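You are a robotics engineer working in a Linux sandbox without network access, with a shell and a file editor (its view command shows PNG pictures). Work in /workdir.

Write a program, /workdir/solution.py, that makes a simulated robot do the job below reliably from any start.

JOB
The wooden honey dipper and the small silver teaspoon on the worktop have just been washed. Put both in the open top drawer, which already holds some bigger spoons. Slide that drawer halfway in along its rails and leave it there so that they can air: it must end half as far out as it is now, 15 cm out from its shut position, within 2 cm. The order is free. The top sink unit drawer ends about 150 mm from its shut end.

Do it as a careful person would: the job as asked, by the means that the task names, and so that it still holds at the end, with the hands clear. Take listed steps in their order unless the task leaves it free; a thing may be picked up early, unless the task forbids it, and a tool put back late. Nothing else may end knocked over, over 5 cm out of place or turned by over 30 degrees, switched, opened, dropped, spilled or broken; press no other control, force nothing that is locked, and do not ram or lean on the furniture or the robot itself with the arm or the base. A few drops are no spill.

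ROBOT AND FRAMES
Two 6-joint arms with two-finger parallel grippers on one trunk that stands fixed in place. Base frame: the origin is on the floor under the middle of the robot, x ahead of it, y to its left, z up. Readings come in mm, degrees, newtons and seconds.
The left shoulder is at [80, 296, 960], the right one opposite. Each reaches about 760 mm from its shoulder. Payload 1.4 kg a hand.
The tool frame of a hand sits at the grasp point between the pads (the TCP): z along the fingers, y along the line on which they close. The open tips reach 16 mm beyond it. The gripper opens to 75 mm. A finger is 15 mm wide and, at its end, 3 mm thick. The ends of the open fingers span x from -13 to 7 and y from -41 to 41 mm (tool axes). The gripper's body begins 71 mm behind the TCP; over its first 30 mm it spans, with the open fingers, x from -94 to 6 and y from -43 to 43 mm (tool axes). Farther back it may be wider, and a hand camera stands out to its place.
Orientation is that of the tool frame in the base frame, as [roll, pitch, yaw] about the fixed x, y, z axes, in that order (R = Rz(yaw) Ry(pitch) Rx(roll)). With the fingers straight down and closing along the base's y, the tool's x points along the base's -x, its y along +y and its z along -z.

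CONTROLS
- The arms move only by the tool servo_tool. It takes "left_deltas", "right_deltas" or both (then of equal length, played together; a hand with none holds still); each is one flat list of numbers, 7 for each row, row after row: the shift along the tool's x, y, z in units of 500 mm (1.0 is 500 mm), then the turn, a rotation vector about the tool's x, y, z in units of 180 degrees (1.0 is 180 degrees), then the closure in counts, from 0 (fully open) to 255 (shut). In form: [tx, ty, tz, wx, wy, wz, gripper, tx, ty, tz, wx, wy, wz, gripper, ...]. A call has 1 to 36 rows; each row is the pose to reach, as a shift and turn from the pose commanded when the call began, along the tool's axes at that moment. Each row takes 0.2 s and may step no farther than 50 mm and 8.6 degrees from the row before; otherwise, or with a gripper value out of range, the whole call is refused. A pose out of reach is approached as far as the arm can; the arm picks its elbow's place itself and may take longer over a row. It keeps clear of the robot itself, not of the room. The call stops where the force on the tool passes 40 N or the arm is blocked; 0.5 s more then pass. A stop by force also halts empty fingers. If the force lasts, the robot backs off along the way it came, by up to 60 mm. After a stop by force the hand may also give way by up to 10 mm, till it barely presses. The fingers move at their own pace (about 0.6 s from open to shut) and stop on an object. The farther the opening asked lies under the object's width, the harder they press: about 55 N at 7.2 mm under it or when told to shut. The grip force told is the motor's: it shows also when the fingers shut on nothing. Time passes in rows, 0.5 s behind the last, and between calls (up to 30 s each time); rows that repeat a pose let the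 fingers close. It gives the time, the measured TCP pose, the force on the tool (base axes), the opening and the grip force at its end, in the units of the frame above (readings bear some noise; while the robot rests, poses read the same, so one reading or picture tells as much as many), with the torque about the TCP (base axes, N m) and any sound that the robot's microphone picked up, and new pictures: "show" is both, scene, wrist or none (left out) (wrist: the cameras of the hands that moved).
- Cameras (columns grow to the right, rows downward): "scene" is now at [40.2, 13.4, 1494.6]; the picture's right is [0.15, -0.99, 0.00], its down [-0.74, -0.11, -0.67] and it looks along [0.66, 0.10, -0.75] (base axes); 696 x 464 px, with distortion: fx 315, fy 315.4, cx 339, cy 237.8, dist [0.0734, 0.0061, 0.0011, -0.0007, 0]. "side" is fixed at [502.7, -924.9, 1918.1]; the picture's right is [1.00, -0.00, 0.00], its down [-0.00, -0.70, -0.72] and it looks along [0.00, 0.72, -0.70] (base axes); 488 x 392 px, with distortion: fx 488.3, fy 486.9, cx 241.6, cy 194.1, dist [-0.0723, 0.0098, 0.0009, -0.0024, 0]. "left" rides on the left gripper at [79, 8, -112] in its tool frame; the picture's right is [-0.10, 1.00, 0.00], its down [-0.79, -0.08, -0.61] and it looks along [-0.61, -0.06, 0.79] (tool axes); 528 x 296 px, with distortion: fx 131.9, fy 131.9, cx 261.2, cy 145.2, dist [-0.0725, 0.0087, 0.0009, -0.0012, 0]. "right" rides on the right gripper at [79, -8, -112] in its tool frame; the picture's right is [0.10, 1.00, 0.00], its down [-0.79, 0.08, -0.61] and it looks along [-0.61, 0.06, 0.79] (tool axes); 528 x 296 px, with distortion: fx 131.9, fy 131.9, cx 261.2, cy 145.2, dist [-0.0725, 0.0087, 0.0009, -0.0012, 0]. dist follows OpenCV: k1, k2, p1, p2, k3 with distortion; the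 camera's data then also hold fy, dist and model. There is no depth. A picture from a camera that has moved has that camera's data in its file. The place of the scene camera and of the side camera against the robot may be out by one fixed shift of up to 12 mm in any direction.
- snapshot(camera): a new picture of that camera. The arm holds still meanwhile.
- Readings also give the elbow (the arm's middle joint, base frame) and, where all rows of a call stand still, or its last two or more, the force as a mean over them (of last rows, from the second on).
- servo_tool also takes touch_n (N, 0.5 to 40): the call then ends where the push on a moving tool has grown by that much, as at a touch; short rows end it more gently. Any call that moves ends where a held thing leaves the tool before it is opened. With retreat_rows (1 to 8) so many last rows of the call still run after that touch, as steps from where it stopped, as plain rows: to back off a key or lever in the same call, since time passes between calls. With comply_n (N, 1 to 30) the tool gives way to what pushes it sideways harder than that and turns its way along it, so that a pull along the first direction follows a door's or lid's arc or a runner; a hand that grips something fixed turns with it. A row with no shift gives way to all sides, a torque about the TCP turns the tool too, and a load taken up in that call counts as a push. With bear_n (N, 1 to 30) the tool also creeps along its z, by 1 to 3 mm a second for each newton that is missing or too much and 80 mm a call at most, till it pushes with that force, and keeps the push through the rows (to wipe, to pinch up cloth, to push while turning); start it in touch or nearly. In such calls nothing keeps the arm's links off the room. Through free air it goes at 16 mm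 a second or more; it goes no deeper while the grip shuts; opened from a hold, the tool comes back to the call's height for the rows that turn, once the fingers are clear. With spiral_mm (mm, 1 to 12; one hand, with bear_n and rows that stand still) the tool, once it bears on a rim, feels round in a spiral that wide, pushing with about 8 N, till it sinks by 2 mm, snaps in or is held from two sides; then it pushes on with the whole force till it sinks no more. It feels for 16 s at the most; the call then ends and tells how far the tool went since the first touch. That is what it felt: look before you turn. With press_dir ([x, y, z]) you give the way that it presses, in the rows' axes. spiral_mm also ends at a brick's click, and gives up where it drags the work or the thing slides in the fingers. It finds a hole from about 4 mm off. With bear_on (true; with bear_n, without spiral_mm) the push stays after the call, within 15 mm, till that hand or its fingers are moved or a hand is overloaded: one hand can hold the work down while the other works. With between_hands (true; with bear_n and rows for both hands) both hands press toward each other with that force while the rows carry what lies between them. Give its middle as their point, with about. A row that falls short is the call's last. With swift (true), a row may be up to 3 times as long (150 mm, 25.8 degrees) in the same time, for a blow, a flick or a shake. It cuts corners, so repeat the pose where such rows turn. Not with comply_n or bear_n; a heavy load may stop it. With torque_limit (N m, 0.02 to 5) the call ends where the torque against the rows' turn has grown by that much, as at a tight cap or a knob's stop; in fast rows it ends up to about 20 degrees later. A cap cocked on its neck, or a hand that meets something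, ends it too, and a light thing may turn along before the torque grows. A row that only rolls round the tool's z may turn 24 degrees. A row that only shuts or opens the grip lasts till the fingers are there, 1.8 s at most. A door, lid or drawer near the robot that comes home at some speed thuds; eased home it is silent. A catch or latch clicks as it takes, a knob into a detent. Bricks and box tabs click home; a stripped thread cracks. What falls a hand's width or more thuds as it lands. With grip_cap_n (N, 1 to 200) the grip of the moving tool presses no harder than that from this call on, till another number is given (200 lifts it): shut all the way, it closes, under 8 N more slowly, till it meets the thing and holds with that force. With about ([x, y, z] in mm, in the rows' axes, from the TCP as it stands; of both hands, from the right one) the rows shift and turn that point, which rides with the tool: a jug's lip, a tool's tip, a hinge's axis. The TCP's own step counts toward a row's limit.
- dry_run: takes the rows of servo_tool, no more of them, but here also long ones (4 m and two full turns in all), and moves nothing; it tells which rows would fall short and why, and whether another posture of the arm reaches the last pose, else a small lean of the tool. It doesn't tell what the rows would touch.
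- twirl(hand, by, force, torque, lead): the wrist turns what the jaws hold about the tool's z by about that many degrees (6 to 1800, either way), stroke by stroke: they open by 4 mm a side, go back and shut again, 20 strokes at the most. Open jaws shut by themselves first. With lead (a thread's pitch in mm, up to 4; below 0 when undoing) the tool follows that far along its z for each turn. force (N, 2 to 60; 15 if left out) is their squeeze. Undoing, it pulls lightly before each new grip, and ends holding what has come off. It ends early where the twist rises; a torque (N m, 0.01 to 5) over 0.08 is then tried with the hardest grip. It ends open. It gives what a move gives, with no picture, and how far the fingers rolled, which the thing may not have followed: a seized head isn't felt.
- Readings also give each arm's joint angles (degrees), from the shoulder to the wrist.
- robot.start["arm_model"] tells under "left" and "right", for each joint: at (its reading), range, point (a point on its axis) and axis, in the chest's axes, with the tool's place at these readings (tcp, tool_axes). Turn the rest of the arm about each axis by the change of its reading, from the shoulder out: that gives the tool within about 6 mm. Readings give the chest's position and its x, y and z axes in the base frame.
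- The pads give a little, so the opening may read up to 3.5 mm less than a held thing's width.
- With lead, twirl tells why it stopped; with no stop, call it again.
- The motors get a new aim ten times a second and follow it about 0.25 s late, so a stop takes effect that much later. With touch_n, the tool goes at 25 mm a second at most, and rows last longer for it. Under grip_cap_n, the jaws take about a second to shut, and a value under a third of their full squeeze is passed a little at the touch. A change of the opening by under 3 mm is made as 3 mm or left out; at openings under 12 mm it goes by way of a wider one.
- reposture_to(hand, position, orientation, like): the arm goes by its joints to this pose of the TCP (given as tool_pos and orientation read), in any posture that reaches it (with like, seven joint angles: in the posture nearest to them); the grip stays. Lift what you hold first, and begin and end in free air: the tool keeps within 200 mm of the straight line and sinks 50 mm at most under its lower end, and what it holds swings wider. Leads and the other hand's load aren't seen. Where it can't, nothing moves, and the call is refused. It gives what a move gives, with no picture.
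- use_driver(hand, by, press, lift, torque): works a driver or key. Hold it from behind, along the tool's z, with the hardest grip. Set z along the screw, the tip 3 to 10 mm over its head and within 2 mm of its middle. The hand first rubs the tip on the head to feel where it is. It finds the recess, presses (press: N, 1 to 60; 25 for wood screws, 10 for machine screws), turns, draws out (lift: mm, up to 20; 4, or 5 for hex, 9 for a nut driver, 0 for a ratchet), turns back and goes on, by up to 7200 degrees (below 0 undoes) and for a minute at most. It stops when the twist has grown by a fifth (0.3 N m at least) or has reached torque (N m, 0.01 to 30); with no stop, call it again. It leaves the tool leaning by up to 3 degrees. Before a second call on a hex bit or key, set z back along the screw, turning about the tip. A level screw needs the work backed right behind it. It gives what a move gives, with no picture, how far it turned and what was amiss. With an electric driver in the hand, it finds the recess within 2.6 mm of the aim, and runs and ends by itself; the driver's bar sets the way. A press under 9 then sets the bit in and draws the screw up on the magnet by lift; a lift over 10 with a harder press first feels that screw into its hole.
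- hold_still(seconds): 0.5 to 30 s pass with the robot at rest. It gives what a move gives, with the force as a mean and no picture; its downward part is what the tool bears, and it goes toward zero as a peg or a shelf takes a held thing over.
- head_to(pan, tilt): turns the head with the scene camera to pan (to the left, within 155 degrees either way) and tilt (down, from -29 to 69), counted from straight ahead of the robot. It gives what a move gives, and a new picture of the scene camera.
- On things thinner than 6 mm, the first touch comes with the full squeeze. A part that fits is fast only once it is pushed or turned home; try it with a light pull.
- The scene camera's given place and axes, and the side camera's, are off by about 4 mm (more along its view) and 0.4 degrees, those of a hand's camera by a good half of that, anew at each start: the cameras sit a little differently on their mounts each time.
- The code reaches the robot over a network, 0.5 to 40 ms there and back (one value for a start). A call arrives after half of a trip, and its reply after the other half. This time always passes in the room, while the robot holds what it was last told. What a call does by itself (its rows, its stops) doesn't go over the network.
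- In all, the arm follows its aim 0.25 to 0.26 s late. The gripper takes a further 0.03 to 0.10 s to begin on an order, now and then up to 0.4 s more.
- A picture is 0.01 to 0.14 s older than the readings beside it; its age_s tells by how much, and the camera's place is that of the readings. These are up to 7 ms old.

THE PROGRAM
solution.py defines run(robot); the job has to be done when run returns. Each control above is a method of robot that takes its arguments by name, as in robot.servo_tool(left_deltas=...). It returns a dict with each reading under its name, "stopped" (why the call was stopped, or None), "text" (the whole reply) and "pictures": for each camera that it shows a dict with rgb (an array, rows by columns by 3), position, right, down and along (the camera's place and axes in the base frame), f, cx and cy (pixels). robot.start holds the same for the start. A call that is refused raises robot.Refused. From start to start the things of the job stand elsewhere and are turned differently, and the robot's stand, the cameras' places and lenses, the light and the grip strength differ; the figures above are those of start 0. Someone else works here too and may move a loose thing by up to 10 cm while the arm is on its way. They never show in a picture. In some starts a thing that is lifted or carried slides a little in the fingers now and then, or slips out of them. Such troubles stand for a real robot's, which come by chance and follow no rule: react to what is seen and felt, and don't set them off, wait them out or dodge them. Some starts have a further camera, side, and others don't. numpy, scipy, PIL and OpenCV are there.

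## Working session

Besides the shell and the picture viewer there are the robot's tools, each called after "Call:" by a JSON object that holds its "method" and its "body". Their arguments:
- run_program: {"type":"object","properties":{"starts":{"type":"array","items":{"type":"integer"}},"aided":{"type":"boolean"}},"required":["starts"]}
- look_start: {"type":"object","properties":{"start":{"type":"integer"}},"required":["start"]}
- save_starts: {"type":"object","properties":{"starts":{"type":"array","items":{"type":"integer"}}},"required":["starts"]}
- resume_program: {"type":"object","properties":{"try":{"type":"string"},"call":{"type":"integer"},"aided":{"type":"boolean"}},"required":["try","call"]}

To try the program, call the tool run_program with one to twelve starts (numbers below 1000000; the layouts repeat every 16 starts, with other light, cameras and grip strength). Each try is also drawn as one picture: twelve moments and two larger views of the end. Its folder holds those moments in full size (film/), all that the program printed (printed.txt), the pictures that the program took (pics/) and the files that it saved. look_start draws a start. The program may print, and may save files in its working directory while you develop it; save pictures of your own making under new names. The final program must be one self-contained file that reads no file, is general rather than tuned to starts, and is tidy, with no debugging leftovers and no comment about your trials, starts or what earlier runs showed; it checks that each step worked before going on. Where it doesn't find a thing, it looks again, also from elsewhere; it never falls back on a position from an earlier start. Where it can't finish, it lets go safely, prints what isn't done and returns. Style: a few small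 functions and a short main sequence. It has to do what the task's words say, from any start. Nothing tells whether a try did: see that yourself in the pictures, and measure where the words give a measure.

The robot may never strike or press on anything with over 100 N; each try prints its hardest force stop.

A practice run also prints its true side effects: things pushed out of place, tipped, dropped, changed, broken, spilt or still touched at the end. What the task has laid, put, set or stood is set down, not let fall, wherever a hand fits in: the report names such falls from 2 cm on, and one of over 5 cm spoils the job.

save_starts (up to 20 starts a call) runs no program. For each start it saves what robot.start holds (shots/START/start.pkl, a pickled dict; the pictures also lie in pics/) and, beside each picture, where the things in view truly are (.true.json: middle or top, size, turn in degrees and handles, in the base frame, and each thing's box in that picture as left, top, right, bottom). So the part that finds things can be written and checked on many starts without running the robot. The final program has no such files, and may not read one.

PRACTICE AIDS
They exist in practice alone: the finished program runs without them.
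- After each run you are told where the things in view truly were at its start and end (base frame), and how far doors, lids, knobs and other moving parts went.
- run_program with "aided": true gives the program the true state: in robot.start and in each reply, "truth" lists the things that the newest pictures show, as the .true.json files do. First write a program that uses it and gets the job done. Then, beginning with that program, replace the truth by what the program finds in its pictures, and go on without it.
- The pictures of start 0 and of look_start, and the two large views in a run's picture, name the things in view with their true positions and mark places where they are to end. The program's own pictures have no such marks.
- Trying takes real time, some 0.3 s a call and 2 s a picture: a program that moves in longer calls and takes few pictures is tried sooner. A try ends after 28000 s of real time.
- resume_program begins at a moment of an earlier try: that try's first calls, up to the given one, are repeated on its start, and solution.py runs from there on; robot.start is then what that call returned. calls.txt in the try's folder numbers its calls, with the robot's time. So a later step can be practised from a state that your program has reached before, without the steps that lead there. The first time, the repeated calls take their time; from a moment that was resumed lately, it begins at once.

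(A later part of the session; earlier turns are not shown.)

Call:
{"method": "run_program", "body": {"starts": [48000,48017,48034,48051,48068,48085,48102,48119]}}

```text
start 48000: the program ran to its end; ended at 188 s after 83 calls; force stops 0; side effects: none; picture: runs/022_start48000/film.png
truly, at the start (base frame, mm): honey dipper middle [616.0, 77.0, 922.0], turned 139.0 degrees; top sink unit drawer inside top [756.0, -62.0, 768.0], turned -45.0 degrees; teaspoon middle [511.0, 252.0, 917.0], turned 95.0 degrees; top sink unit drawer middle [709.0, -109.0, 787.0], slid to 300.0 (shut 0.0, open 475.0); spoon middle [537.0, 0.0, 776.0], turned 48.0 degrees; spoon middle [587.0, -35.0, 776.0], turned 43.0 degrees
truly, at the end (base frame, mm): honey dipper middle [752.0, 16.0, 779.0], turned -5.0 degrees; teaspoon middle [644.0, 62.0, 775.0], turned -138.0 degrees; top sink unit drawer middle [814.0, -4.0, 787.0], slid to 151.3 (shut 0.0, open 475.0); tap spout middle [566.0, 778.0, 1182.0], turned to 0.0 degrees (shut 0.0, open 60.0); washing-up liquid middle [839.0, 542.0, 1019.0], turned -45.0 degrees; cap of the washing-up liquid middle [839.0, 542.0, 1126.0], turned -45.0 degrees; tap lever middle [663.0, 791.0, 982.0], turned to 0.0 degrees (shut 0.0, open 40.0); spray bottle trigger middle [870.0, 455.0, 1135.0], turned to -0.0 degrees (shut 0.0, open 20.0); spray bottle middle [896.0, 430.0, 1045.0], turned -45.0 degrees
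truly, parts that move: top sink unit drawer slides from 0 (shut) to 475 (open) mm: 300 at the start, 151.3 to 300 on the way, 151.3 at the end; second sink unit drawer slides from 0 (shut) to 475 (open) mm: 0 at the start, 0 to 0 on the way, 0 at the end; spray bottle trigger turns from 0 (shut) to 20 (open) degrees: -0 at the start, -0 to -0 on the way, -0 at the end; tap spout turns from 0 (shut) to 60 (open) degrees: 0 at the start, 0 to 0 on the way, 0 at the end; tap lever turns from 0 (shut) to 40 (open) degrees: 0 at the start, 0 to 0 on the way, 0 at the end
The drawer stands 151 mm out.
honey dipper: done
teaspoon: done
drawer: done

start 48017: the program ran to its end; ended at 171 s after 77 calls; force stops 0; side effects: none; picture: runs/022_start48017/film.png
truly, at the start (base frame, mm): honey dipper middle [641.0, 187.0, 922.0], turned 115.0 degrees; top sink unit drawer inside top [756.0, -62.0, 768.0], turned -45.0 degrees; teaspoon middle [598.0, 334.0, 917.0], turned 139.0 degrees; top sink unit drawer middle [709.0, -109.0, 787.0], slid to 300.0 (shut 0.0, open 475.0); spoon middle [537.0, 0.0, 776.0], turned 48.0 degrees; spoon middle [587.0, -35.0, 776.0], turned 43.0 degrees
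truly, at the end (base frame, mm): honey dipper middle [747.0, 12.0, 779.0], turned 179.0 degrees; top sink unit drawer inside top [863.0, 44.0, 768.0], turned -45.0 degrees; teaspoon middle [694.0, -38.0, 775.0], turned 168.0 degrees; top sink unit drawer middle [816.0, -3.0, 787.0], slid to 149.8 (shut 0.0, open 475.0); tap spout middle [566.0, 778.0, 1182.0], turned to 0.0 degrees (shut 0.0, open 60.0); tap lever middle [663.0, 791.0, 982.0], turned to 0.0 degrees (shut 0.0, open 40.0); washing-up liquid middle [837.0, 602.0, 1019.0], turned -45.0 degrees; cap of the washing-up liquid middle [837.0, 602.0, 1126.0], turned -45.0 degrees; spray bottle trigger middle [868.0, 515.0, 1135.0], turned to -0.0 degrees (shut 0.0, open 20.0); spray bottle middle [894.0, 489.0, 1045.0], turned -45.0 degrees
truly, parts that move: top sink unit drawer slides from 0 (shut) to 475 (open) mm: 300 at the start, 149.8 to 300 on the way, 149.8 at the end; spray bottle trigger turns from 0 (shut) to 20 (open) degrees: -0 at the start, -0 to -0 on the way, -0 at the end; second sink unit drawer slides from 0 (shut) to 475 (open) mm: 0 at the start, 0 to 0 on the way, 0 at the end; tap spout turns from 0 (shut) to 60 (open) degrees: 0 at the start, 0 to 0 on the way, 0 at the end; tap lever turns from 0 (shut) to 40 (open) degrees: 0 at the start, 0 to 0 on the way, 0 at the end
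The drawer stands 150 mm out.
honey dipper: done
teaspoon: done
drawer: done

start 48034: the program ran to its end; ended at 136 s after 64 calls; force stops 0; side effects: none; picture: runs/022_start48034/film.png
truly, at the start (base frame, mm): honey dipper middle [662.0, 105.0, 922.0], turned 123.0 degrees; top sink unit drawer inside top [756.0, -62.0, 768.0], turned -45.0 degrees; teaspoon middle [626.0, 262.0, 917.0], turned -23.0 degrees; top sink unit drawer middle [709.0, -109.0, 787.0], slid to 300.0 (shut 0.0, open 475.0); spoon middle [537.0, 0.0, 776.0], turned 48.0 degrees; spoon middle [587.0, -35.0, 776.0], turned 43.0 degrees
truly, at the end (base frame, mm): honey dipper middle [717.0, -28.0, 778.0], turned 159.0 degrees; top sink unit drawer inside top [861.0, 43.0, 768.0], turned -45.0 degrees; teaspoon middle [740.0, 21.0, 775.0], turned 1.0 degrees; top sink unit drawer middle [814.0, -4.0, 787.0], slid to 151.4 (shut 0.0, open 475.0); tap spout middle [566.0, 778.0, 1182.0], turned to 0.0 degrees (shut 0.0, open 60.0); tap lever middle [663.0, 791.0, 982.0], turned to 0.0 degrees (shut 0.0, open 40.0); washing-up liquid middle [837.0, 603.0, 1019.0], turned -45.0 degrees; cap of the washing-up liquid middle [837.0, 603.0, 1126.0], turned -45.0 degrees; spray bottle trigger middle [868.0, 516.0, 1135.0], turned to -0.0 degrees (shut 0.0, open 20.0); spray bottle middle [893.0, 490.0, 1045.0], turned -45.0 degrees
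truly, parts that move: top sink unit drawer slides from 0 (shut) to 475 (open) mm: 300 at the start, 151.4 to 300 on the way, 151.4 at the end; second sink unit drawer slides from 0 (shut) to 475 (open) mm: 0 at the start, 0 to 0 on the way, 0 at the end; spray bottle trigger turns from 0 (shut) to 20 (open) degrees: -0 at the start, -0 to -0 on the way, -0 at the end; tap spout turns from 0 (shut) to 60 (open) degrees: 0 at the start, 0 to 0 on the way, 0 at the end; tap lever turns from 0 (shut) to 40 (open) degrees: 0 at the start, 0 to 0 on the way, 0 at the end
The drawer stands 151 mm out.
honey dipper: done
teaspoon: done
drawer: done

start 48051: the program ran to its end; ended at 131 s after 66 calls; force stops 0; side effects: none; picture: runs/022_start48051/film.png
truly, at the start (base frame, mm): honey dipper middle [576.0, 225.0, 922.0], turned -20.0 degrees; top sink unit drawer inside top [686.0, 9.0, 768.0], turned -45.0 degrees; teaspoon middle [460.0, 305.0, 917.0], turned 28.0 degrees; top sink unit drawer middle [639.0, -38.0, 787.0], slid to 300.0 (shut 0.0, open 475.0); spoon middle [467.0, 71.0, 776.0], turned 48.0 degrees; spoon middle [516.0, 35.0, 776.0], turned 43.0 degrees; bar spoon middle [721.0, -99.0, 771.0], turned 44.0 degrees
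truly, at the end (base frame, mm): honey dipper middle [703.0, 33.0, 779.0], turned -1.0 degrees; teaspoon middle [652.0, 93.0, 775.0], turned 45.0 degrees; top sink unit drawer middle [744.0, 68.0, 787.0], slid to 150.5 (shut 0.0, open 475.0); tap spout middle [495.0, 849.0, 1182.0], turned to 0.0 degrees (shut 0.0, open 60.0); plug middle [412.0, 1034.0, 926.0], turned -45.0 degrees; tap lever middle [592.0, 862.0, 982.0], turned to 0.0 degrees (shut 0.0, open 40.0); measuring jug middle [161.0, 1109.0, 982.0], turned -15.0 degrees
truly, parts that move: top sink unit drawer slides from 0 (shut) to 475 (open) mm: 300 at the start, 150.5 to 300 on the way, 150.5 at the end; second sink unit drawer slides from 0 (shut) to 475 (open) mm: 0 at the start, 0 to 0 on the way, 0 at the end; tap spout turns from 0 (shut) to 60 (open) degrees: 0 at the start, 0 to 0 on the way, 0 at the end; tap lever turns from 0 (shut) to 40 (open) degrees: 0 at the start, 0 to 0 on the way, 0 at the end
The drawer stands 150 mm out.
honey dipper: done
teaspoon: done
drawer: done

start 48068: the program ran to its end; ended at 167 s after 79 calls; force stops 0; side effects: none; picture: runs/022_start48068/film.png
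truly, at the start (base frame, mm): honey dipper middle [590.0, 159.0, 922.0], turned 79.0 degrees; top sink unit drawer inside top [686.0, 9.0, 768.0], turned -45.0 degrees; teaspoon middle [530.0, 330.0, 917.0], turned 85.0 degrees; top sink unit drawer middle [639.0, -38.0, 787.0], slid to 300.0 (shut 0.0, open 475.0); spoon middle [467.0, 71.0, 776.0], turned 48.0 degrees; spoon middle [516.0, 35.0, 776.0], turned 43.0 degrees; bar spoon middle [721.0, -99.0, 771.0], turned 44.0 degrees
truly, at the end (base frame, mm): honey dipper middle [696.0, 17.0, 779.0], turned 161.0 degrees; teaspoon middle [648.0, 92.0, 775.0], turned 30.0 degrees; top sink unit drawer middle [744.0, 67.0, 787.0], slid to 151.3 (shut 0.0, open 475.0); tap spout middle [495.0, 849.0, 1182.0], turned to 0.0 degrees (shut 0.0, open 60.0); tap lever middle [592.0, 862.0, 982.0], turned to 0.0 degrees (shut 0.0, open 40.0); washing-up liquid middle [825.0, 614.0, 1019.0], turned -45.0 degrees; cap of the washing-up liquid middle [825.0, 614.0, 1126.0], turned -45.0 degrees; spray bottle trigger middle [855.0, 528.0, 1135.0], turned to -0.0 degrees (shut 0.0, open 20.0); spoon middle [572.0, 176.0, 776.0], turned 48.0 degrees
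truly, parts that move: top sink unit drawer slides from 0 (shut) to 475 (open) mm: 300 at the start, 151.3 to 300 on the way, 151.3 at the end; second sink unit drawer slides from 0 (shut) to 475 (open) mm: 0 at the start, 0 to 0 on the way, 0 at the end; spray bottle trigger turns from 0 (shut) to 20 (open) degrees: -0 at the start, -0 to -0 on the way, -0 at the end; tap spout turns from 0 (shut) to 60 (open) degrees: 0 at the start, 0 to 0 on the way, 0 at the end; tap lever turns from 0 (shut) to 40 (open) degrees: 0 at the start, 0 to 0 on the way, 0 at the end
The drawer stands 151 mm out.
honey dipper: done
teaspoon: done
drawer: done

start 48085: the program ran to its end; ended at 138 s after 67 calls; force stops 0; side effects: none; picture: runs/022_start48085/film.png
truly, at the start (base frame, mm): honey dipper middle [576.0, 185.0, 922.0], turned -155.0 degrees; top sink unit drawer inside top [756.0, -62.0, 768.0], turned -45.0 degrees; teaspoon middle [677.0, 319.0, 917.0], turned -174.0 degrees; top sink unit drawer middle [709.0, -109.0, 787.0], slid to 300.0 (shut 0.0, open 475.0); spoon middle [537.0, 0.0, 776.0], turned 48.0 degrees; spoon middle [587.0, -35.0, 776.0], turned 43.0 degrees
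truly, at the end (base frame, mm): honey dipper middle [727.0, -20.0, 779.0], turned 84.0 degrees; teaspoon middle [693.0, -27.0, 775.0], turned 91.0 degrees; top sink unit drawer middle [814.0, -4.0, 787.0], slid to 151.2 (shut 0.0, open 475.0); tap spout middle [566.0, 778.0, 1182.0], turned to 0.0 degrees (shut 0.0, open 60.0); tap lever middle [663.0, 791.0, 982.0], turned to 0.0 degrees (shut 0.0, open 40.0)
truly, parts that move: top sink unit drawer slides from 0 (shut) to 475 (open) mm: 300 at the start, 151.2 to 300 on the way, 151.2 at the end; second sink unit drawer slides from 0 (shut) to 475 (open) mm: 0 at the start, 0 to 0 on the way, 0 at the end; spray bottle trigger turns from 0 (shut) to 20 (open) degrees: -0 at the start, -0 to -0 on the way, -0 at the end; tap spout turns from 0 (shut) to 60 (open) degrees: 0 at the start, 0 to 0 on the way, 0 at the end; tap lever turns from 0 (shut) to 40 (open) degrees: 0 at the start, 0 to 0 on the way, 0 at the end
The drawer stands 151 mm out.
honey dipper: done
teaspoon: done
drawer: done

start 48102: the program ran to its end; ended at 150 s after 65 calls; force stops 0; side effects: none; picture: runs/022_start48102/film.png
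truly, at the start (base frame, mm): honey dipper middle [618.0, 130.0, 922.0], turned 20.0 degrees; top sink unit drawer inside top [756.0, -62.0, 768.0], turned -45.0 degrees; teaspoon middle [576.0, 325.0, 917.0], turned -94.0 degrees; top sink unit drawer middle [709.0, -109.0, 787.0], slid to 300.0 (shut 0.0, open 475.0); spoon middle [537.0, 0.0, 776.0], turned 48.0 degrees; spoon middle [587.0, -35.0, 776.0], turned 43.0 degrees
truly, at the end (base frame, mm): honey dipper middle [696.0, -33.0, 779.0], turned -90.0 degrees; teaspoon middle [747.0, -27.0, 775.0], turned 90.0 degrees; top sink unit drawer middle [814.0, -4.0, 787.0], slid to 151.4 (shut 0.0, open 475.0); tap spout middle [566.0, 778.0, 1182.0], turned to 0.0 degrees (shut 0.0, open 60.0); tap lever middle [663.0, 791.0, 982.0], turned to 0.0 degrees (shut 0.0, open 40.0); washing-up liquid middle [842.0, 598.0, 1019.0], turned -45.0 degrees; cap of the washing-up liquid middle [842.0, 598.0, 1126.0], turned -45.0 degrees; spray bottle trigger middle [873.0, 510.0, 1135.0], turned to -0.0 degrees (shut 0.0, open 20.0); spray bottle middle [899.0, 484.0, 1045.0], turned -45.0 degrees
truly, parts that move: top sink unit drawer slides from 0 (shut) to 475 (open) mm: 300 at the start, 151.4 to 300 on the way, 151.4 at the end; second sink unit drawer slides from 0 (shut) to 475 (open) mm: 0 at the start, 0 to 0 on the way, 0 at the end; spray bottle trigger turns from 0 (shut) to 20 (open) degrees: -0 at the start, -0 to -0 on the way, -0 at the end; tap lever turns from 0 (shut) to 40 (open) degrees: 0 at the start, 0 to 0 on the way, 0 at the end; tap spout turns from 0 (shut) to 60 (open) degrees: 0 at the start, 0 to 0 on the way, 0 at the end
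The drawer stands 151 mm out.
honey dipper: done
teaspoon: done
drawer: done

start 48119: the program ran to its end; ended at 136 s after 64 calls; force stops 0; side effects: none; picture: runs/022_start48119/film.png
truly, at the start (base frame, mm): honey dipper middle [701.0, 132.0, 922.0], turned -142.0 degrees; top sink unit drawer inside top [756.0, -62.0, 768.0], turned -45.0 degrees; teaspoon middle [559.0, 237.0, 917.0], turned -32.0 degrees; top sink unit drawer middle [709.0, -109.0, 787.0], slid to 300.0 (shut 0.0, open 475.0); spoon middle [537.0, 0.0, 776.0], turned 48.0 degrees; spoon middle [587.0, -35.0, 776.0], turned 43.0 degrees
truly, at the end (base frame, mm): honey dipper middle [753.0, 17.0, 779.0], turned 175.0 degrees; top sink unit drawer inside top [861.0, 43.0, 768.0], turned -45.0 degrees; teaspoon middle [729.0, -35.0, 775.0], turned -15.0 degrees; top sink unit drawer middle [814.0, -4.0, 787.0], slid to 151.8 (shut 0.0, open 475.0); tap spout middle [566.0, 778.0, 1182.0], turned to 0.0 degrees (shut 0.0, open 60.0); tap lever middle [663.0, 791.0, 982.0], turned to 0.0 degrees (shut 0.0, open 40.0); washing-up liquid middle [895.0, 544.0, 1019.0], turned -45.0 degrees
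truly, parts that move: top sink unit drawer slides from 0 (shut) to 475 (open) mm: 300 at the start, 151.8 to 300 on the way, 151.8 at the end; second sink unit drawer slides from 0 (shut) to 475 (open) mm: 0 at the start, 0 to 0 on the way, 0 at the end; spray bottle trigger turns from 0 (shut) to 20 (open) degrees: -0 at the start, -0 to -0 on the way, -0 at the end; tap spout turns from 0 (shut) to 60 (open) degrees: 0 at the start, 0 to 0 on the way, 0 at the end; tap lever turns from 0 (shut) to 40 (open) degrees: 0 at the start, 0 to 0 on the way, 0 at the end
The drawer stands 152 mm out.
honey dipper: done
teaspoon: done
drawer: done
```

Call:
{"method": "run_program", "body": {"starts": [48136,48153,48170,48187,48204,48221,48238,48255]}}

```text
start 48136: the program ran to its end; ended at 140 s after 64 calls; force stops 0; side effects: none; picture: runs/023_start48136/film.png
truly, at the start (base frame, mm): honey dipper middle [194.0, 552.0, 922.0], turned -154.0 degrees; top sink unit drawer inside top [479.0, 491.0, 768.0], turned 0.0 degrees; teaspoon middle [94.0, 687.0, 917.0], turned 162.0 degrees; top sink unit drawer middle [479.0, 425.0, 787.0], slid to 300.0 (shut 0.0, open 475.0); spoon middle [340.0, 390.0, 776.0], turned 88.0 degrees; spoon middle [280.0, 380.0, 776.0], turned 93.0 degrees; bar spoon middle [580.0, 440.0, 771.0], turned 89.0 degrees; used mug middle [620.0, 568.0, 957.0], turned 90.0 degrees; measuring cup middle [670.0, 620.0, 793.0], turned 95.0 degrees
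truly, at the end (base frame, mm): honey dipper middle [417.0, 515.0, 779.0], turned -121.0 degrees; teaspoon middle [530.0, 503.0, 775.0], turned -92.0 degrees; top sink unit drawer middle [479.0, 574.0, 787.0], slid to 150.1 (shut 0.0, open 475.0); tap spout middle [-250.0, 950.0, 1182.0], turned to 0.0 degrees (shut 0.0, open 60.0)
truly, parts that move: top sink unit drawer slides from 0 (shut) to 475 (open) mm: 300 at the start, 150.1 to 300 on the way, 150.1 at the end; tap spout turns from 0 (shut) to 60 (open) degrees: 0 at the start, 0 to 0 on the way, 0 at the end; second sink unit drawer slides from 0 (shut) to 475 (open) mm: 0 at the start, 0 to 0 on the way, 0 at the end; spray bottle trigger turns from 0 (shut) to 20 (open) degrees: -0 at the start, -0 to -0 on the way, -0 at the end; tap lever turns from 0 (shut) to 40 (open) degrees: 0 at the start, 0 to 0 on the way, 0 at the end
The drawer stands 150 mm out.
honey dipper: done
teaspoon: done
drawer: done

start 48153: the program ran to its end; ended at 138 s after 63 calls; force stops 0; side effects: none; picture: runs/023_start48153/film.png
truly, at the start (base frame, mm): honey dipper middle [703.0, 204.0, 922.0], turned -139.0 degrees; top sink unit drawer inside top [756.0, -62.0, 768.0], turned -45.0 degrees; teaspoon middle [501.0, 243.0, 917.0], turned 139.0 degrees; top sink unit drawer middle [709.0, -109.0, 787.0], slid to 300.0 (shut 0.0, open 475.0); spoon middle [537.0, 0.0, 776.0], turned 48.0 degrees; spoon middle [587.0, -35.0, 776.0], turned 43.0 degrees
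truly, at the end (base frame, mm): honey dipper middle [714.0, -19.0, 778.0], turned 99.0 degrees; teaspoon middle [650.0, 64.0, 775.0], turned 43.0 degrees; top sink unit drawer middle [813.0, -5.0, 787.0], slid to 152.7 (shut 0.0, open 475.0); tap spout middle [566.0, 778.0, 1182.0], turned to 0.0 degrees (shut 0.0, open 60.0); tap lever middle [663.0, 791.0, 982.0], turned to 0.0 degrees (shut 0.0, open 40.0)
truly, parts that move: top sink unit drawer slides from 0 (shut) to 475 (open) mm: 300 at the start, 152.7 to 300 on the way, 152.7 at the end; spray bottle trigger turns from 0 (shut) to 20 (open) degrees: -0 at the start, -0 to -0 on the way, -0 at the end; second sink unit drawer slides from 0 (shut) to 475 (open) mm: 0 at the start, 0 to 0 on the way, 0 at the end; tap spout turns from 0 (shut) to 60 (open) degrees: 0 at the start, 0 to 0 on the way, 0 at the end; tap lever turns from 0 (shut) to 40 (open) degrees: 0 at the start, 0 to 0 on the way, 0 at the end
The drawer stands 152 mm out.
honey dipper: done
teaspoon: done
drawer: done

start 48170: the program ran to its end; ended at 126 s after 66 calls; force stops 0; side effects: none; picture: runs/023_start48170/film.png
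truly, at the start (base frame, mm): honey dipper middle [633.0, 243.0, 922.0], turned -144.0 degrees; top sink unit drawer inside top [686.0, 9.0, 768.0], turned -45.0 degrees; teaspoon middle [539.0, 273.0, 917.0], turned 40.0 degrees; top sink unit drawer middle [639.0, -38.0, 787.0], slid to 300.0 (shut 0.0, open 475.0); spoon middle [467.0, 71.0, 776.0], turned 48.0 degrees; spoon middle [516.0, 35.0, 776.0], turned 43.0 degrees; bar spoon middle [721.0, -99.0, 771.0], turned 44.0 degrees
truly, at the end (base frame, mm): honey dipper middle [690.0, 22.0, 779.0], turned 167.0 degrees; teaspoon middle [662.0, 84.0, 775.0], turned 16.0 degrees; top sink unit drawer middle [743.0, 66.0, 787.0], slid to 152.0 (shut 0.0, open 475.0); washing-up liquid middle [768.0, 612.0, 1019.0], turned -45.0 degrees; cap of the washing-up liquid middle [768.0, 612.0, 1126.0], turned -45.0 degrees; tap spout middle [495.0, 849.0, 1182.0], turned to 0.0 degrees (shut 0.0, open 60.0); spray bottle trigger middle [798.0, 525.0, 1135.0], turned to -0.0 degrees (shut 0.0, open 20.0); tap lever middle [592.0, 862.0, 982.0], turned to 0.0 degrees (shut 0.0, open 40.0); spray bottle middle [824.0, 500.0, 1045.0], turned -45.0 degrees
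truly, parts that move: top sink unit drawer slides from 0 (shut) to 475 (open) mm: 300 at the start, 152 to 300 on the way, 152 at the end; spray bottle trigger turns from 0 (shut) to 20 (open) degrees: -0 at the start, -0 to -0 on the way, -0 at the end; second sink unit drawer slides from 0 (shut) to 475 (open) mm: 0 at the start, 0 to 0 on the way, 0 at the end; tap spout turns from 0 (shut) to 60 (open) degrees: 0 at the start, 0 to 0 on the way, 0 at the end; tap lever turns from 0 (shut) to 40 (open) degrees: 0 at the start, 0 to 0 on the way, 0 at the end
The drawer stands 151 mm out.
honey dipper: done
teaspoon: done
drawer: done

start 48187: the program ran to its end; ended at 142 s after 66 calls; force stops 0; side effects: none; picture: runs/023_start48187/film.png
truly, at the start (base frame, mm): honey dipper middle [241.0, 533.0, 922.0], turned 62.0 degrees; top sink unit drawer inside top [479.0, 491.0, 768.0], turned 0.0 degrees; teaspoon middle [126.0, 632.0, 917.0], turned 106.0 degrees; top sink unit drawer middle [479.0, 425.0, 787.0], slid to 300.0 (shut 0.0, open 475.0); spoon middle [280.0, 380.0, 776.0], turned 93.0 degrees; spoon middle [340.0, 390.0, 776.0], turned 88.0 degrees; spray bottle middle [195.0, 978.0, 1045.0], turned 0.0 degrees
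truly, at the end (base frame, mm): honey dipper middle [475.0, 532.0, 777.0], turned 41.0 degrees; teaspoon middle [390.0, 523.0, 775.0], turned 70.0 degrees; top sink unit drawer middle [479.0, 574.0, 787.0], slid to 150.4 (shut 0.0, open 475.0); tap spout middle [-250.0, 950.0, 1182.0], turned to 0.0 degrees (shut 0.0, open 60.0)
truly, parts that move: top sink unit drawer slides from 0 (shut) to 475 (open) mm: 300 at the start, 150.4 to 300 on the way, 150.4 at the end; spray bottle trigger turns from 0 (shut) to 20 (open) degrees: -0 at the start, -0 to -0 on the way, -0 at the end; tap spout turns from 0 (shut) to 60 (open) degrees: 0 at the start, 0 to 0 on the way, 0 at the end; second sink unit drawer slides from 0 (shut) to 475 (open) mm: 0 at the start, 0 to 0 on the way, 0 at the end; third sink unit drawer slides from 0 (shut) to 475 (open) mm: 0 at the start, 0 to 0 on the way, 0 at the end
The drawer stands 150 mm out.
honey dipper: done
teaspoon: done
drawer: done

start 48204: the program ran to its end; ended at 129 s after 66 calls; force stops 0; side effects: none; picture: runs/023_start48204/film.png
truly, at the start (base frame, mm): honey dipper middle [545.0, 250.0, 922.0], turned -147.0 degrees; top sink unit drawer inside top [686.0, 9.0, 768.0], turned -45.0 degrees; teaspoon middle [607.0, 342.0, 917.0], turned 143.0 degrees; top sink unit drawer middle [639.0, -38.0, 787.0], slid to 300.0 (shut 0.0, open 475.0); spoon middle [467.0, 71.0, 776.0], turned 48.0 degrees; spoon middle [516.0, 35.0, 776.0], turned 43.0 degrees; bar spoon middle [721.0, -99.0, 771.0], turned 44.0 degrees
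truly, at the end (base frame, mm): honey dipper middle [684.0, 84.0, 779.0], turned -180.0 degrees; top sink unit drawer inside top [792.0, 115.0, 768.0], turned -45.0 degrees; teaspoon middle [647.0, 16.0, 775.0], turned 149.0 degrees; top sink unit drawer middle [745.0, 68.0, 787.0], slid to 149.9 (shut 0.0, open 475.0); washing-up liquid middle [764.0, 608.0, 1019.0], turned -45.0 degrees; cap of the washing-up liquid middle [764.0, 608.0, 1126.0], turned -45.0 degrees; tap spout middle [495.0, 849.0, 1182.0], turned to 0.0 degrees (shut 0.0, open 60.0); spray bottle trigger middle [794.0, 521.0, 1135.0], turned to -0.0 degrees (shut 0.0, open 20.0); tap lever middle [592.0, 862.0, 982.0], turned to 0.0 degrees (shut 0.0, open 40.0); spray bottle middle [820.0, 495.0, 1045.0], turned -45.0 degrees
truly, parts that move: top sink unit drawer slides from 0 (shut) to 475 (open) mm: 300 at the start, 149.9 to 300 on the way, 149.9 at the end; spray bottle trigger turns from 0 (shut) to 20 (open) degrees: -0 at the start, -0 to -0 on the way, -0 at the end; second sink unit drawer slides from 0 (shut) to 475 (open) mm: 0 at the start, 0 to 0 on the way, 0 at the end; tap spout turns from 0 (shut) to 60 (open) degrees: 0 at the start, 0 to 0 on the way, 0 at the end; tap lever turns from 0 (shut) to 40 (open) degrees: 0 at the start, 0 to 0 on the way, 0 at the end
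The drawer stands 150 mm out.
honey dipper: done
teaspoon: done
drawer: done

start 48221: the program ran to its end; ended at 148 s after 66 calls; force stops 0; side effects: none; picture: runs/023_start48221/film.png
truly, at the start (base frame, mm): honey dipper middle [350.0, 562.0, 922.0], turned -122.0 degrees; top sink unit drawer inside top [479.0, 491.0, 768.0], turned 0.0 degrees; teaspoon middle [69.0, 593.0, 917.0], turned 64.0 degrees; top sink unit drawer middle [479.0, 425.0, 787.0], slid to 300.0 (shut 0.0, open 475.0); spoon middle [280.0, 380.0, 776.0], turned 93.0 degrees; spoon middle [340.0, 390.0, 776.0], turned 88.0 degrees
truly, at the end (base frame, mm): honey dipper middle [442.0, 537.0, 779.0], turned -135.0 degrees; teaspoon middle [513.0, 505.0, 775.0], turned 78.0 degrees; top sink unit drawer middle [479.0, 574.0, 787.0], slid to 150.4 (shut 0.0, open 475.0); tap spout middle [-250.0, 950.0, 1182.0], turned to 0.0 degrees (shut 0.0, open 60.0)
truly, parts that move: top sink unit drawer slides from 0 (shut) to 475 (open) mm: 300 at the start, 150.4 to 300 on the way, 150.4 at the end; tap spout turns from 0 (shut) to 60 (open) degrees: 0 at the start, 0 to 0 on the way, 0 at the end; second sink unit drawer slides from 0 (shut) to 475 (open) mm: 0 at the start, 0 to 0 on the way, 0 at the end
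The drawer stands 150 mm out.
honey dipper: done
teaspoon: done
drawer: done

start 48238: the program ran to its end; ended at 132 s after 67 calls; force stops 0; side effects: none; picture: runs/023_start48238/film.png
truly, at the start (base frame, mm): honey dipper middle [554.0, 230.0, 922.0], turned -17.0 degrees; top sink unit drawer inside top [686.0, 9.0, 768.0], turned -45.0 degrees; teaspoon middle [558.0, 414.0, 917.0], turned 136.0 degrees; top sink unit drawer middle [639.0, -38.0, 787.0], slid to 300.0 (shut 0.0, open 475.0); spoon middle [467.0, 71.0, 776.0], turned 48.0 degrees; spoon middle [516.0, 35.0, 776.0], turned 43.0 degrees; bar spoon middle [721.0, -99.0, 771.0], turned 44.0 degrees
truly, at the end (base frame, mm): honey dipper middle [670.0, 49.0, 779.0], turned 0.0 degrees; top sink unit drawer inside top [791.0, 114.0, 768.0], turned -45.0 degrees; teaspoon middle [683.0, 88.0, 775.0], turned 180.0 degrees; top sink unit drawer middle [744.0, 67.0, 787.0], slid to 150.8 (shut 0.0, open 475.0); tap spout middle [495.0, 849.0, 1182.0], turned to 0.0 degrees (shut 0.0, open 60.0); washing-up liquid middle [757.0, 683.0, 1019.0], turned -45.0 degrees; cap of the washing-up liquid middle [757.0, 683.0, 1126.0], turned -45.0 degrees; spray bottle trigger middle [788.0, 595.0, 1135.0], turned to -0.0 degrees (shut 0.0, open 20.0); tap lever middle [592.0, 862.0, 982.0], turned to 0.0 degrees (shut 0.0, open 40.0); spray bottle middle [814.0, 570.0, 1045.0], turned -45.0 degrees; spoon middle [572.0, 176.0, 776.0], turned 48.0 degrees
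truly, parts that move: top sink unit drawer slides from 0 (shut) to 475 (open) mm: 300 at the start, 150.8 to 300 on the way, 150.8 at the end; second sink unit drawer slides from 0 (shut) to 475 (open) mm: 0 at the start, 0 to 0 on the way, 0 at the end; spray bottle trigger turns from 0 (shut) to 20 (open) degrees: -0 at the start, -0 to -0 on the way, -0 at the end; tap lever turns from 0 (shut) to 40 (open) degrees: 0 at the start, 0 to 0 on the way, 0 at the end; third sink unit drawer slides from 0 (shut) to 475 (open) mm: 0 at the start, 0 to 0 on the way, 0 at the end; tap spout turns from 0 (shut) to 60 (open) degrees: 0 at the start, 0 to 0 on the way, 0 at the end
The drawer stands 150 mm out.
honey dipper: done
teaspoon: done
drawer: done

start 48255: the program ran to its end; ended at 136 s after 64 calls; force stops 0; side effects: none; picture: runs/023_start48255/film.png
truly, at the start (base frame, mm): honey dipper middle [548.0, 226.0, 922.0], turned -97.0 degrees; top sink unit drawer inside top [686.0, 9.0, 768.0], turned -45.0 degrees; teaspoon middle [604.0, 379.0, 917.0], turned 88.0 degrees; top sink unit drawer middle [639.0, -38.0, 787.0], slid to 300.0 (shut 0.0, open 475.0); spoon middle [467.0, 71.0, 776.0], turned 48.0 degrees; spoon middle [516.0, 35.0, 776.0], turned 43.0 degrees; bar spoon middle [721.0, -99.0, 771.0], turned 44.0 degrees
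truly, at the end (base frame, mm): honey dipper middle [629.0, 58.0, 779.0], turned -108.0 degrees; teaspoon middle [676.0, 12.0, 776.0], turned -115.0 degrees; top sink unit drawer middle [745.0, 68.0, 787.0], slid to 149.7 (shut 0.0, open 475.0); tap spout middle [495.0, 849.0, 1182.0], turned to 0.0 degrees (shut 0.0, open 60.0); washing-up liquid middle [772.0, 668.0, 1019.0], turned -45.0 degrees; cap of the washing-up liquid middle [772.0, 668.0, 1126.0], turned -45.0 degrees; spray bottle trigger middle [803.0, 580.0, 1135.0], turned to -0.0 degrees (shut 0.0, open 20.0); tap lever middle [592.0, 862.0, 982.0], turned to 0.0 degrees (shut 0.0, open 40.0); spray bottle middle [829.0, 554.0, 1045.0], turned -45.0 degrees
truly, parts that move: top sink unit drawer slides from 0 (shut) to 475 (open) mm: 300 at the start, 149.7 to 300 on the way, 149.7 at the end; second sink unit drawer slides from 0 (shut) to 475 (open) mm: 0 at the start, 0 to 0 on the way, 0 at the end; spray bottle trigger turns from 0 (shut) to 20 (open) degrees: -0 at the start, -0 to -0 on the way, -0 at the end; tap spout turns from 0 (shut) to 60 (open) degrees: 0 at the start, 0 to 0 on the way, 0 at the end; tap lever turns from 0 (shut) to 40 (open) degrees: 0 at the start, 0 to 0 on the way, 0 at the end
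The drawer stands 150 mm out.
honey dipper: done
teaspoon: done
drawer: done
```

```bash
cd /workdir && cmp solution.py dev/final_solution.py && echo same; for d in runs/022_* runs/023_*; do echo "$(basename $d): $(grep -c . $d/calls.txt) calls; hold_still $(grep -c hold_still $d/calls.txt); head_to $(grep -c head_to $d/calls.txt); snapshots $(grep -c snapshot $d/calls.txt)"; done
```

```text
same
022_start48000: 83 calls; hold_still 1; head_to 7; snapshots 10
022_start48017: 77 calls; hold_still 1; head_to 7; snapshots 8
022_start48034: 64 calls; hold_still 0; head_to 6; snapshots 8
022_start48051: 66 calls; hold_still 0; head_to 6; snapshots 7
022_start48068: 79 calls; hold_still 1; head_to 7; snapshots 8
022_start48085: 67 calls; hold_still 0; head_to 6; snapshots 8
022_start48102: 65 calls; hold_still 0; head_to 6; snapshots 8
022_start48119: 64 calls; hold_still 0; head_to 6; snapshots 8
023_start48136: 64 calls; hold_still 0; head_to 6; snapshots 8
023_start48153: 63 calls; hold_still 0; head_to 6; snapshots 7
023_start48170: 66 calls; hold_still 0; head_to 6; snapshots 7
023_start48187: 66 calls; hold_still 0; head_to 6; snapshots 8
023_start48204: 66 calls; hold_still 0; head_to 6; snapshots 7
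023_start48221: 66 calls; hold_still 0; head_to 7; snapshots 8
023_start48238: 67 calls; hold_still 0; head_to 6; snapshots 7
023_start48255: 64 calls; hold_still 0; head_to 6; snapshots 7
```

```bash
cd /workdir && cmp solution.py dev/final_solution.py && echo same && wc -l solution.py && ls runs | tail -20 && for s in 48000 48017 48068; do d=$(ls -d runs/*start$s | tail -1); echo "=== $d"; ls $d; cat $d/printed.txt; grep -n -i -B4 -A3 "hold_still" $d/calls.txt | cut -c1-220; done
```

```text
same
1200 solution.py
020_start162
020_start166
020_start176
021_start55
022_start48000
022_start48017
022_start48034
022_start48051
022_start48068
022_start48085
022_start48102
022_start48119
023_start48136
023_start48153
023_start48170
023_start48187
023_start48204
023_start48221
023_start48238
023_start48255
=== runs/022_start48000
calls.txt
film
film.png
pics
printed.txt
solution.py
The drawer stands 151 mm out.
honey dipper: done
teaspoon: done
drawer: done
41-41 99.9 s servo_tool
42-42 100.8 s servo_tool
43-43 104.2 s servo_tool
44-44 106.3 s servo_tool
45:45 107.8 s hold_still
46-46 109.3 s servo_tool
47-47 112.5 s servo_tool
48-48 114.2 s servo_tool
=== runs/022_start48017
calls.txt
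film
film.png
pics
printed.txt
solution.py
The drawer stands 150 mm out.
honey dipper: done
teaspoon: done
drawer: done
18-18 45.1 s servo_tool
19-19 46.0 s servo_tool
20-20 50.2 s servo_tool
21-21 51.9 s servo_tool
22:22 53.4 s hold_still
23-23 55.0 s servo_tool
24-24 57.8 s servo_tool
25-25 59.5 s servo_tool
=== runs/022_start48068
calls.txt
film
film.png
pics
printed.txt
solution.py
The drawer stands 151 mm out.
honey dipper: done
teaspoon: done
drawer: done
39-39 82.3 s servo_tool
40-40 85.8 s servo_tool
41-41 87.7 s servo_tool
42-42 90.2 s servo_tool
43:43 91.8 s hold_still
44-44 93.3 s servo_tool
45-45 97.9 s servo_tool
46-46 99.4 s servo_tool
```

```bash
cd /workdir && grep -n "hold_still" -B22 -A14 solution.py | sed -n 1,120p; for s in 48000 48017 48068; do d=runs/022_start$s; echo "=== $d"; cmp $d/solution.py solution.py && echo same_program; ls $d/pics | grep png | tr '\n' ' '; echo; ls $d/film | tr '\n' ' '; echo; done
```

```text
864-# ---------------------------------------------------------------- moving an arm
865-
866-class Arm:
867-    """One arm, moved by the joint readings that it is to reach."""
868-
869-    def __init__(self, robot, name):
870-        self.robot, self.name, self.side = robot, name, 1 if name == 'left' else -1
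871-        self.now = Reading(robot.start, name)
872-        self.aim, self.closure = (self.now.p, self.now.axes), 0.
873-
874-    def play(self, poses, **options):
875-        """Run through poses in the base frame in one call."""
876-        p0, axes0 = self.aim
877-        rows = [(*((p - p0) @ axes0 / 500), *(axes0.T @ turn_between(axes0, axes) / 180), self.closure)
878-                for p, axes in poses]
879-        try:
880-            reply = self.robot.servo_tool(**{self.name + '_deltas': np.ravel(rows).tolist()}, **options)
881-        except self.robot.Refused as refusal:
882-            raise Mishap(f'a move of the {self.name} arm was refused ({refusal})')
883-        self.now = Reading(reply, self.name)
884-        self.aim = (self.now.p, self.now.axes) if reply['stopped'] or 'out of reach' in reply['text'] else poses[-1]
885-        if reply['stopped']:
886:            self.now = Reading(self.robot.hold_still(seconds=1.), self.name)
887-            raise Mishap(f"the {self.name} arm was stopped ({reply['stopped']})")
888-
889-    def aimed(self):
890-        """The joint angles of the commanded pose."""
891-        q = inverse(*self.aim, self.side)
892-        return self.now.q if np.isnan(q).any() else q
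893-
894-    def follow(self, waypoints, step=40.):
895-        """Go through joint waypoints in rows of at most `step` mm."""
896-        knots = np.array([self.aimed(), *np.clip(waypoints, JOINT_LOW - 3.5, JOINT_HIGH + 3.5)])
897-        if np.isnan(knots).any():
898-            raise Mishap(f'a pose is out of the reach of the {self.name} arm')
899-        q = np.concatenate([np.linspace(a, b, 60) for a, b in zip(knots, knots[1:])])
900-        p, axes, _ = forward(q, self.side)
=== runs/022_start48000
same_program
000_left.png 000_right.png 000_scene.png 000_side.png 006_scene.png 009_left.png 012_left.png 014_left.png 017_left.png 020_left.png 023_left.png 043_left.png 047_left.png 063_scene.png 066_left.png 088_left.png 091_scene.png 096_scene.png 098_scene.png 100_scene.png 103_scene.png 
00_0s.png 01_16s.png 02_36s.png 03_62s.png 04_75s.png 05_97s.png 06_113s.png 07_130s.png 08_146s.png 09_174s.png 10_178s.png 11_188s.png 
=== runs/022_start48017
same_program
000_left.png 000_right.png 000_scene.png 000_side.png 006_scene.png 009_left.png 012_left.png 014_left.png 017_left.png 033_scene.png 036_left.png 056_left.png 060_left.png 080_left.png 083_scene.png 088_scene.png 090_scene.png 092_scene.png 095_scene.png 
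00_0s.png 01_11s.png 02_39s.png 03_50s.png 04_61s.png 05_82s.png 06_95s.png 07_122s.png 08_138s.png 09_156s.png 10_163s.png 11_171s.png 
=== runs/022_start48068
same_program
000_left.png 000_right.png 000_scene.png 000_side.png 006_scene.png 009_left.png 012_left.png 014_left.png 017_left.png 038_left.png 042_left.png 060_scene.png 063_left.png 082_left.png 086_scene.png 091_scene.png 093_scene.png 095_scene.png 098_scene.png 
00_0s.png 01_10s.png 02_39s.png 03_51s.png 04_73s.png 05_86s.png 06_100s.png 07_115s.png 08_140s.png 09_153s.png 10_160s.png 11_167s.png 
```

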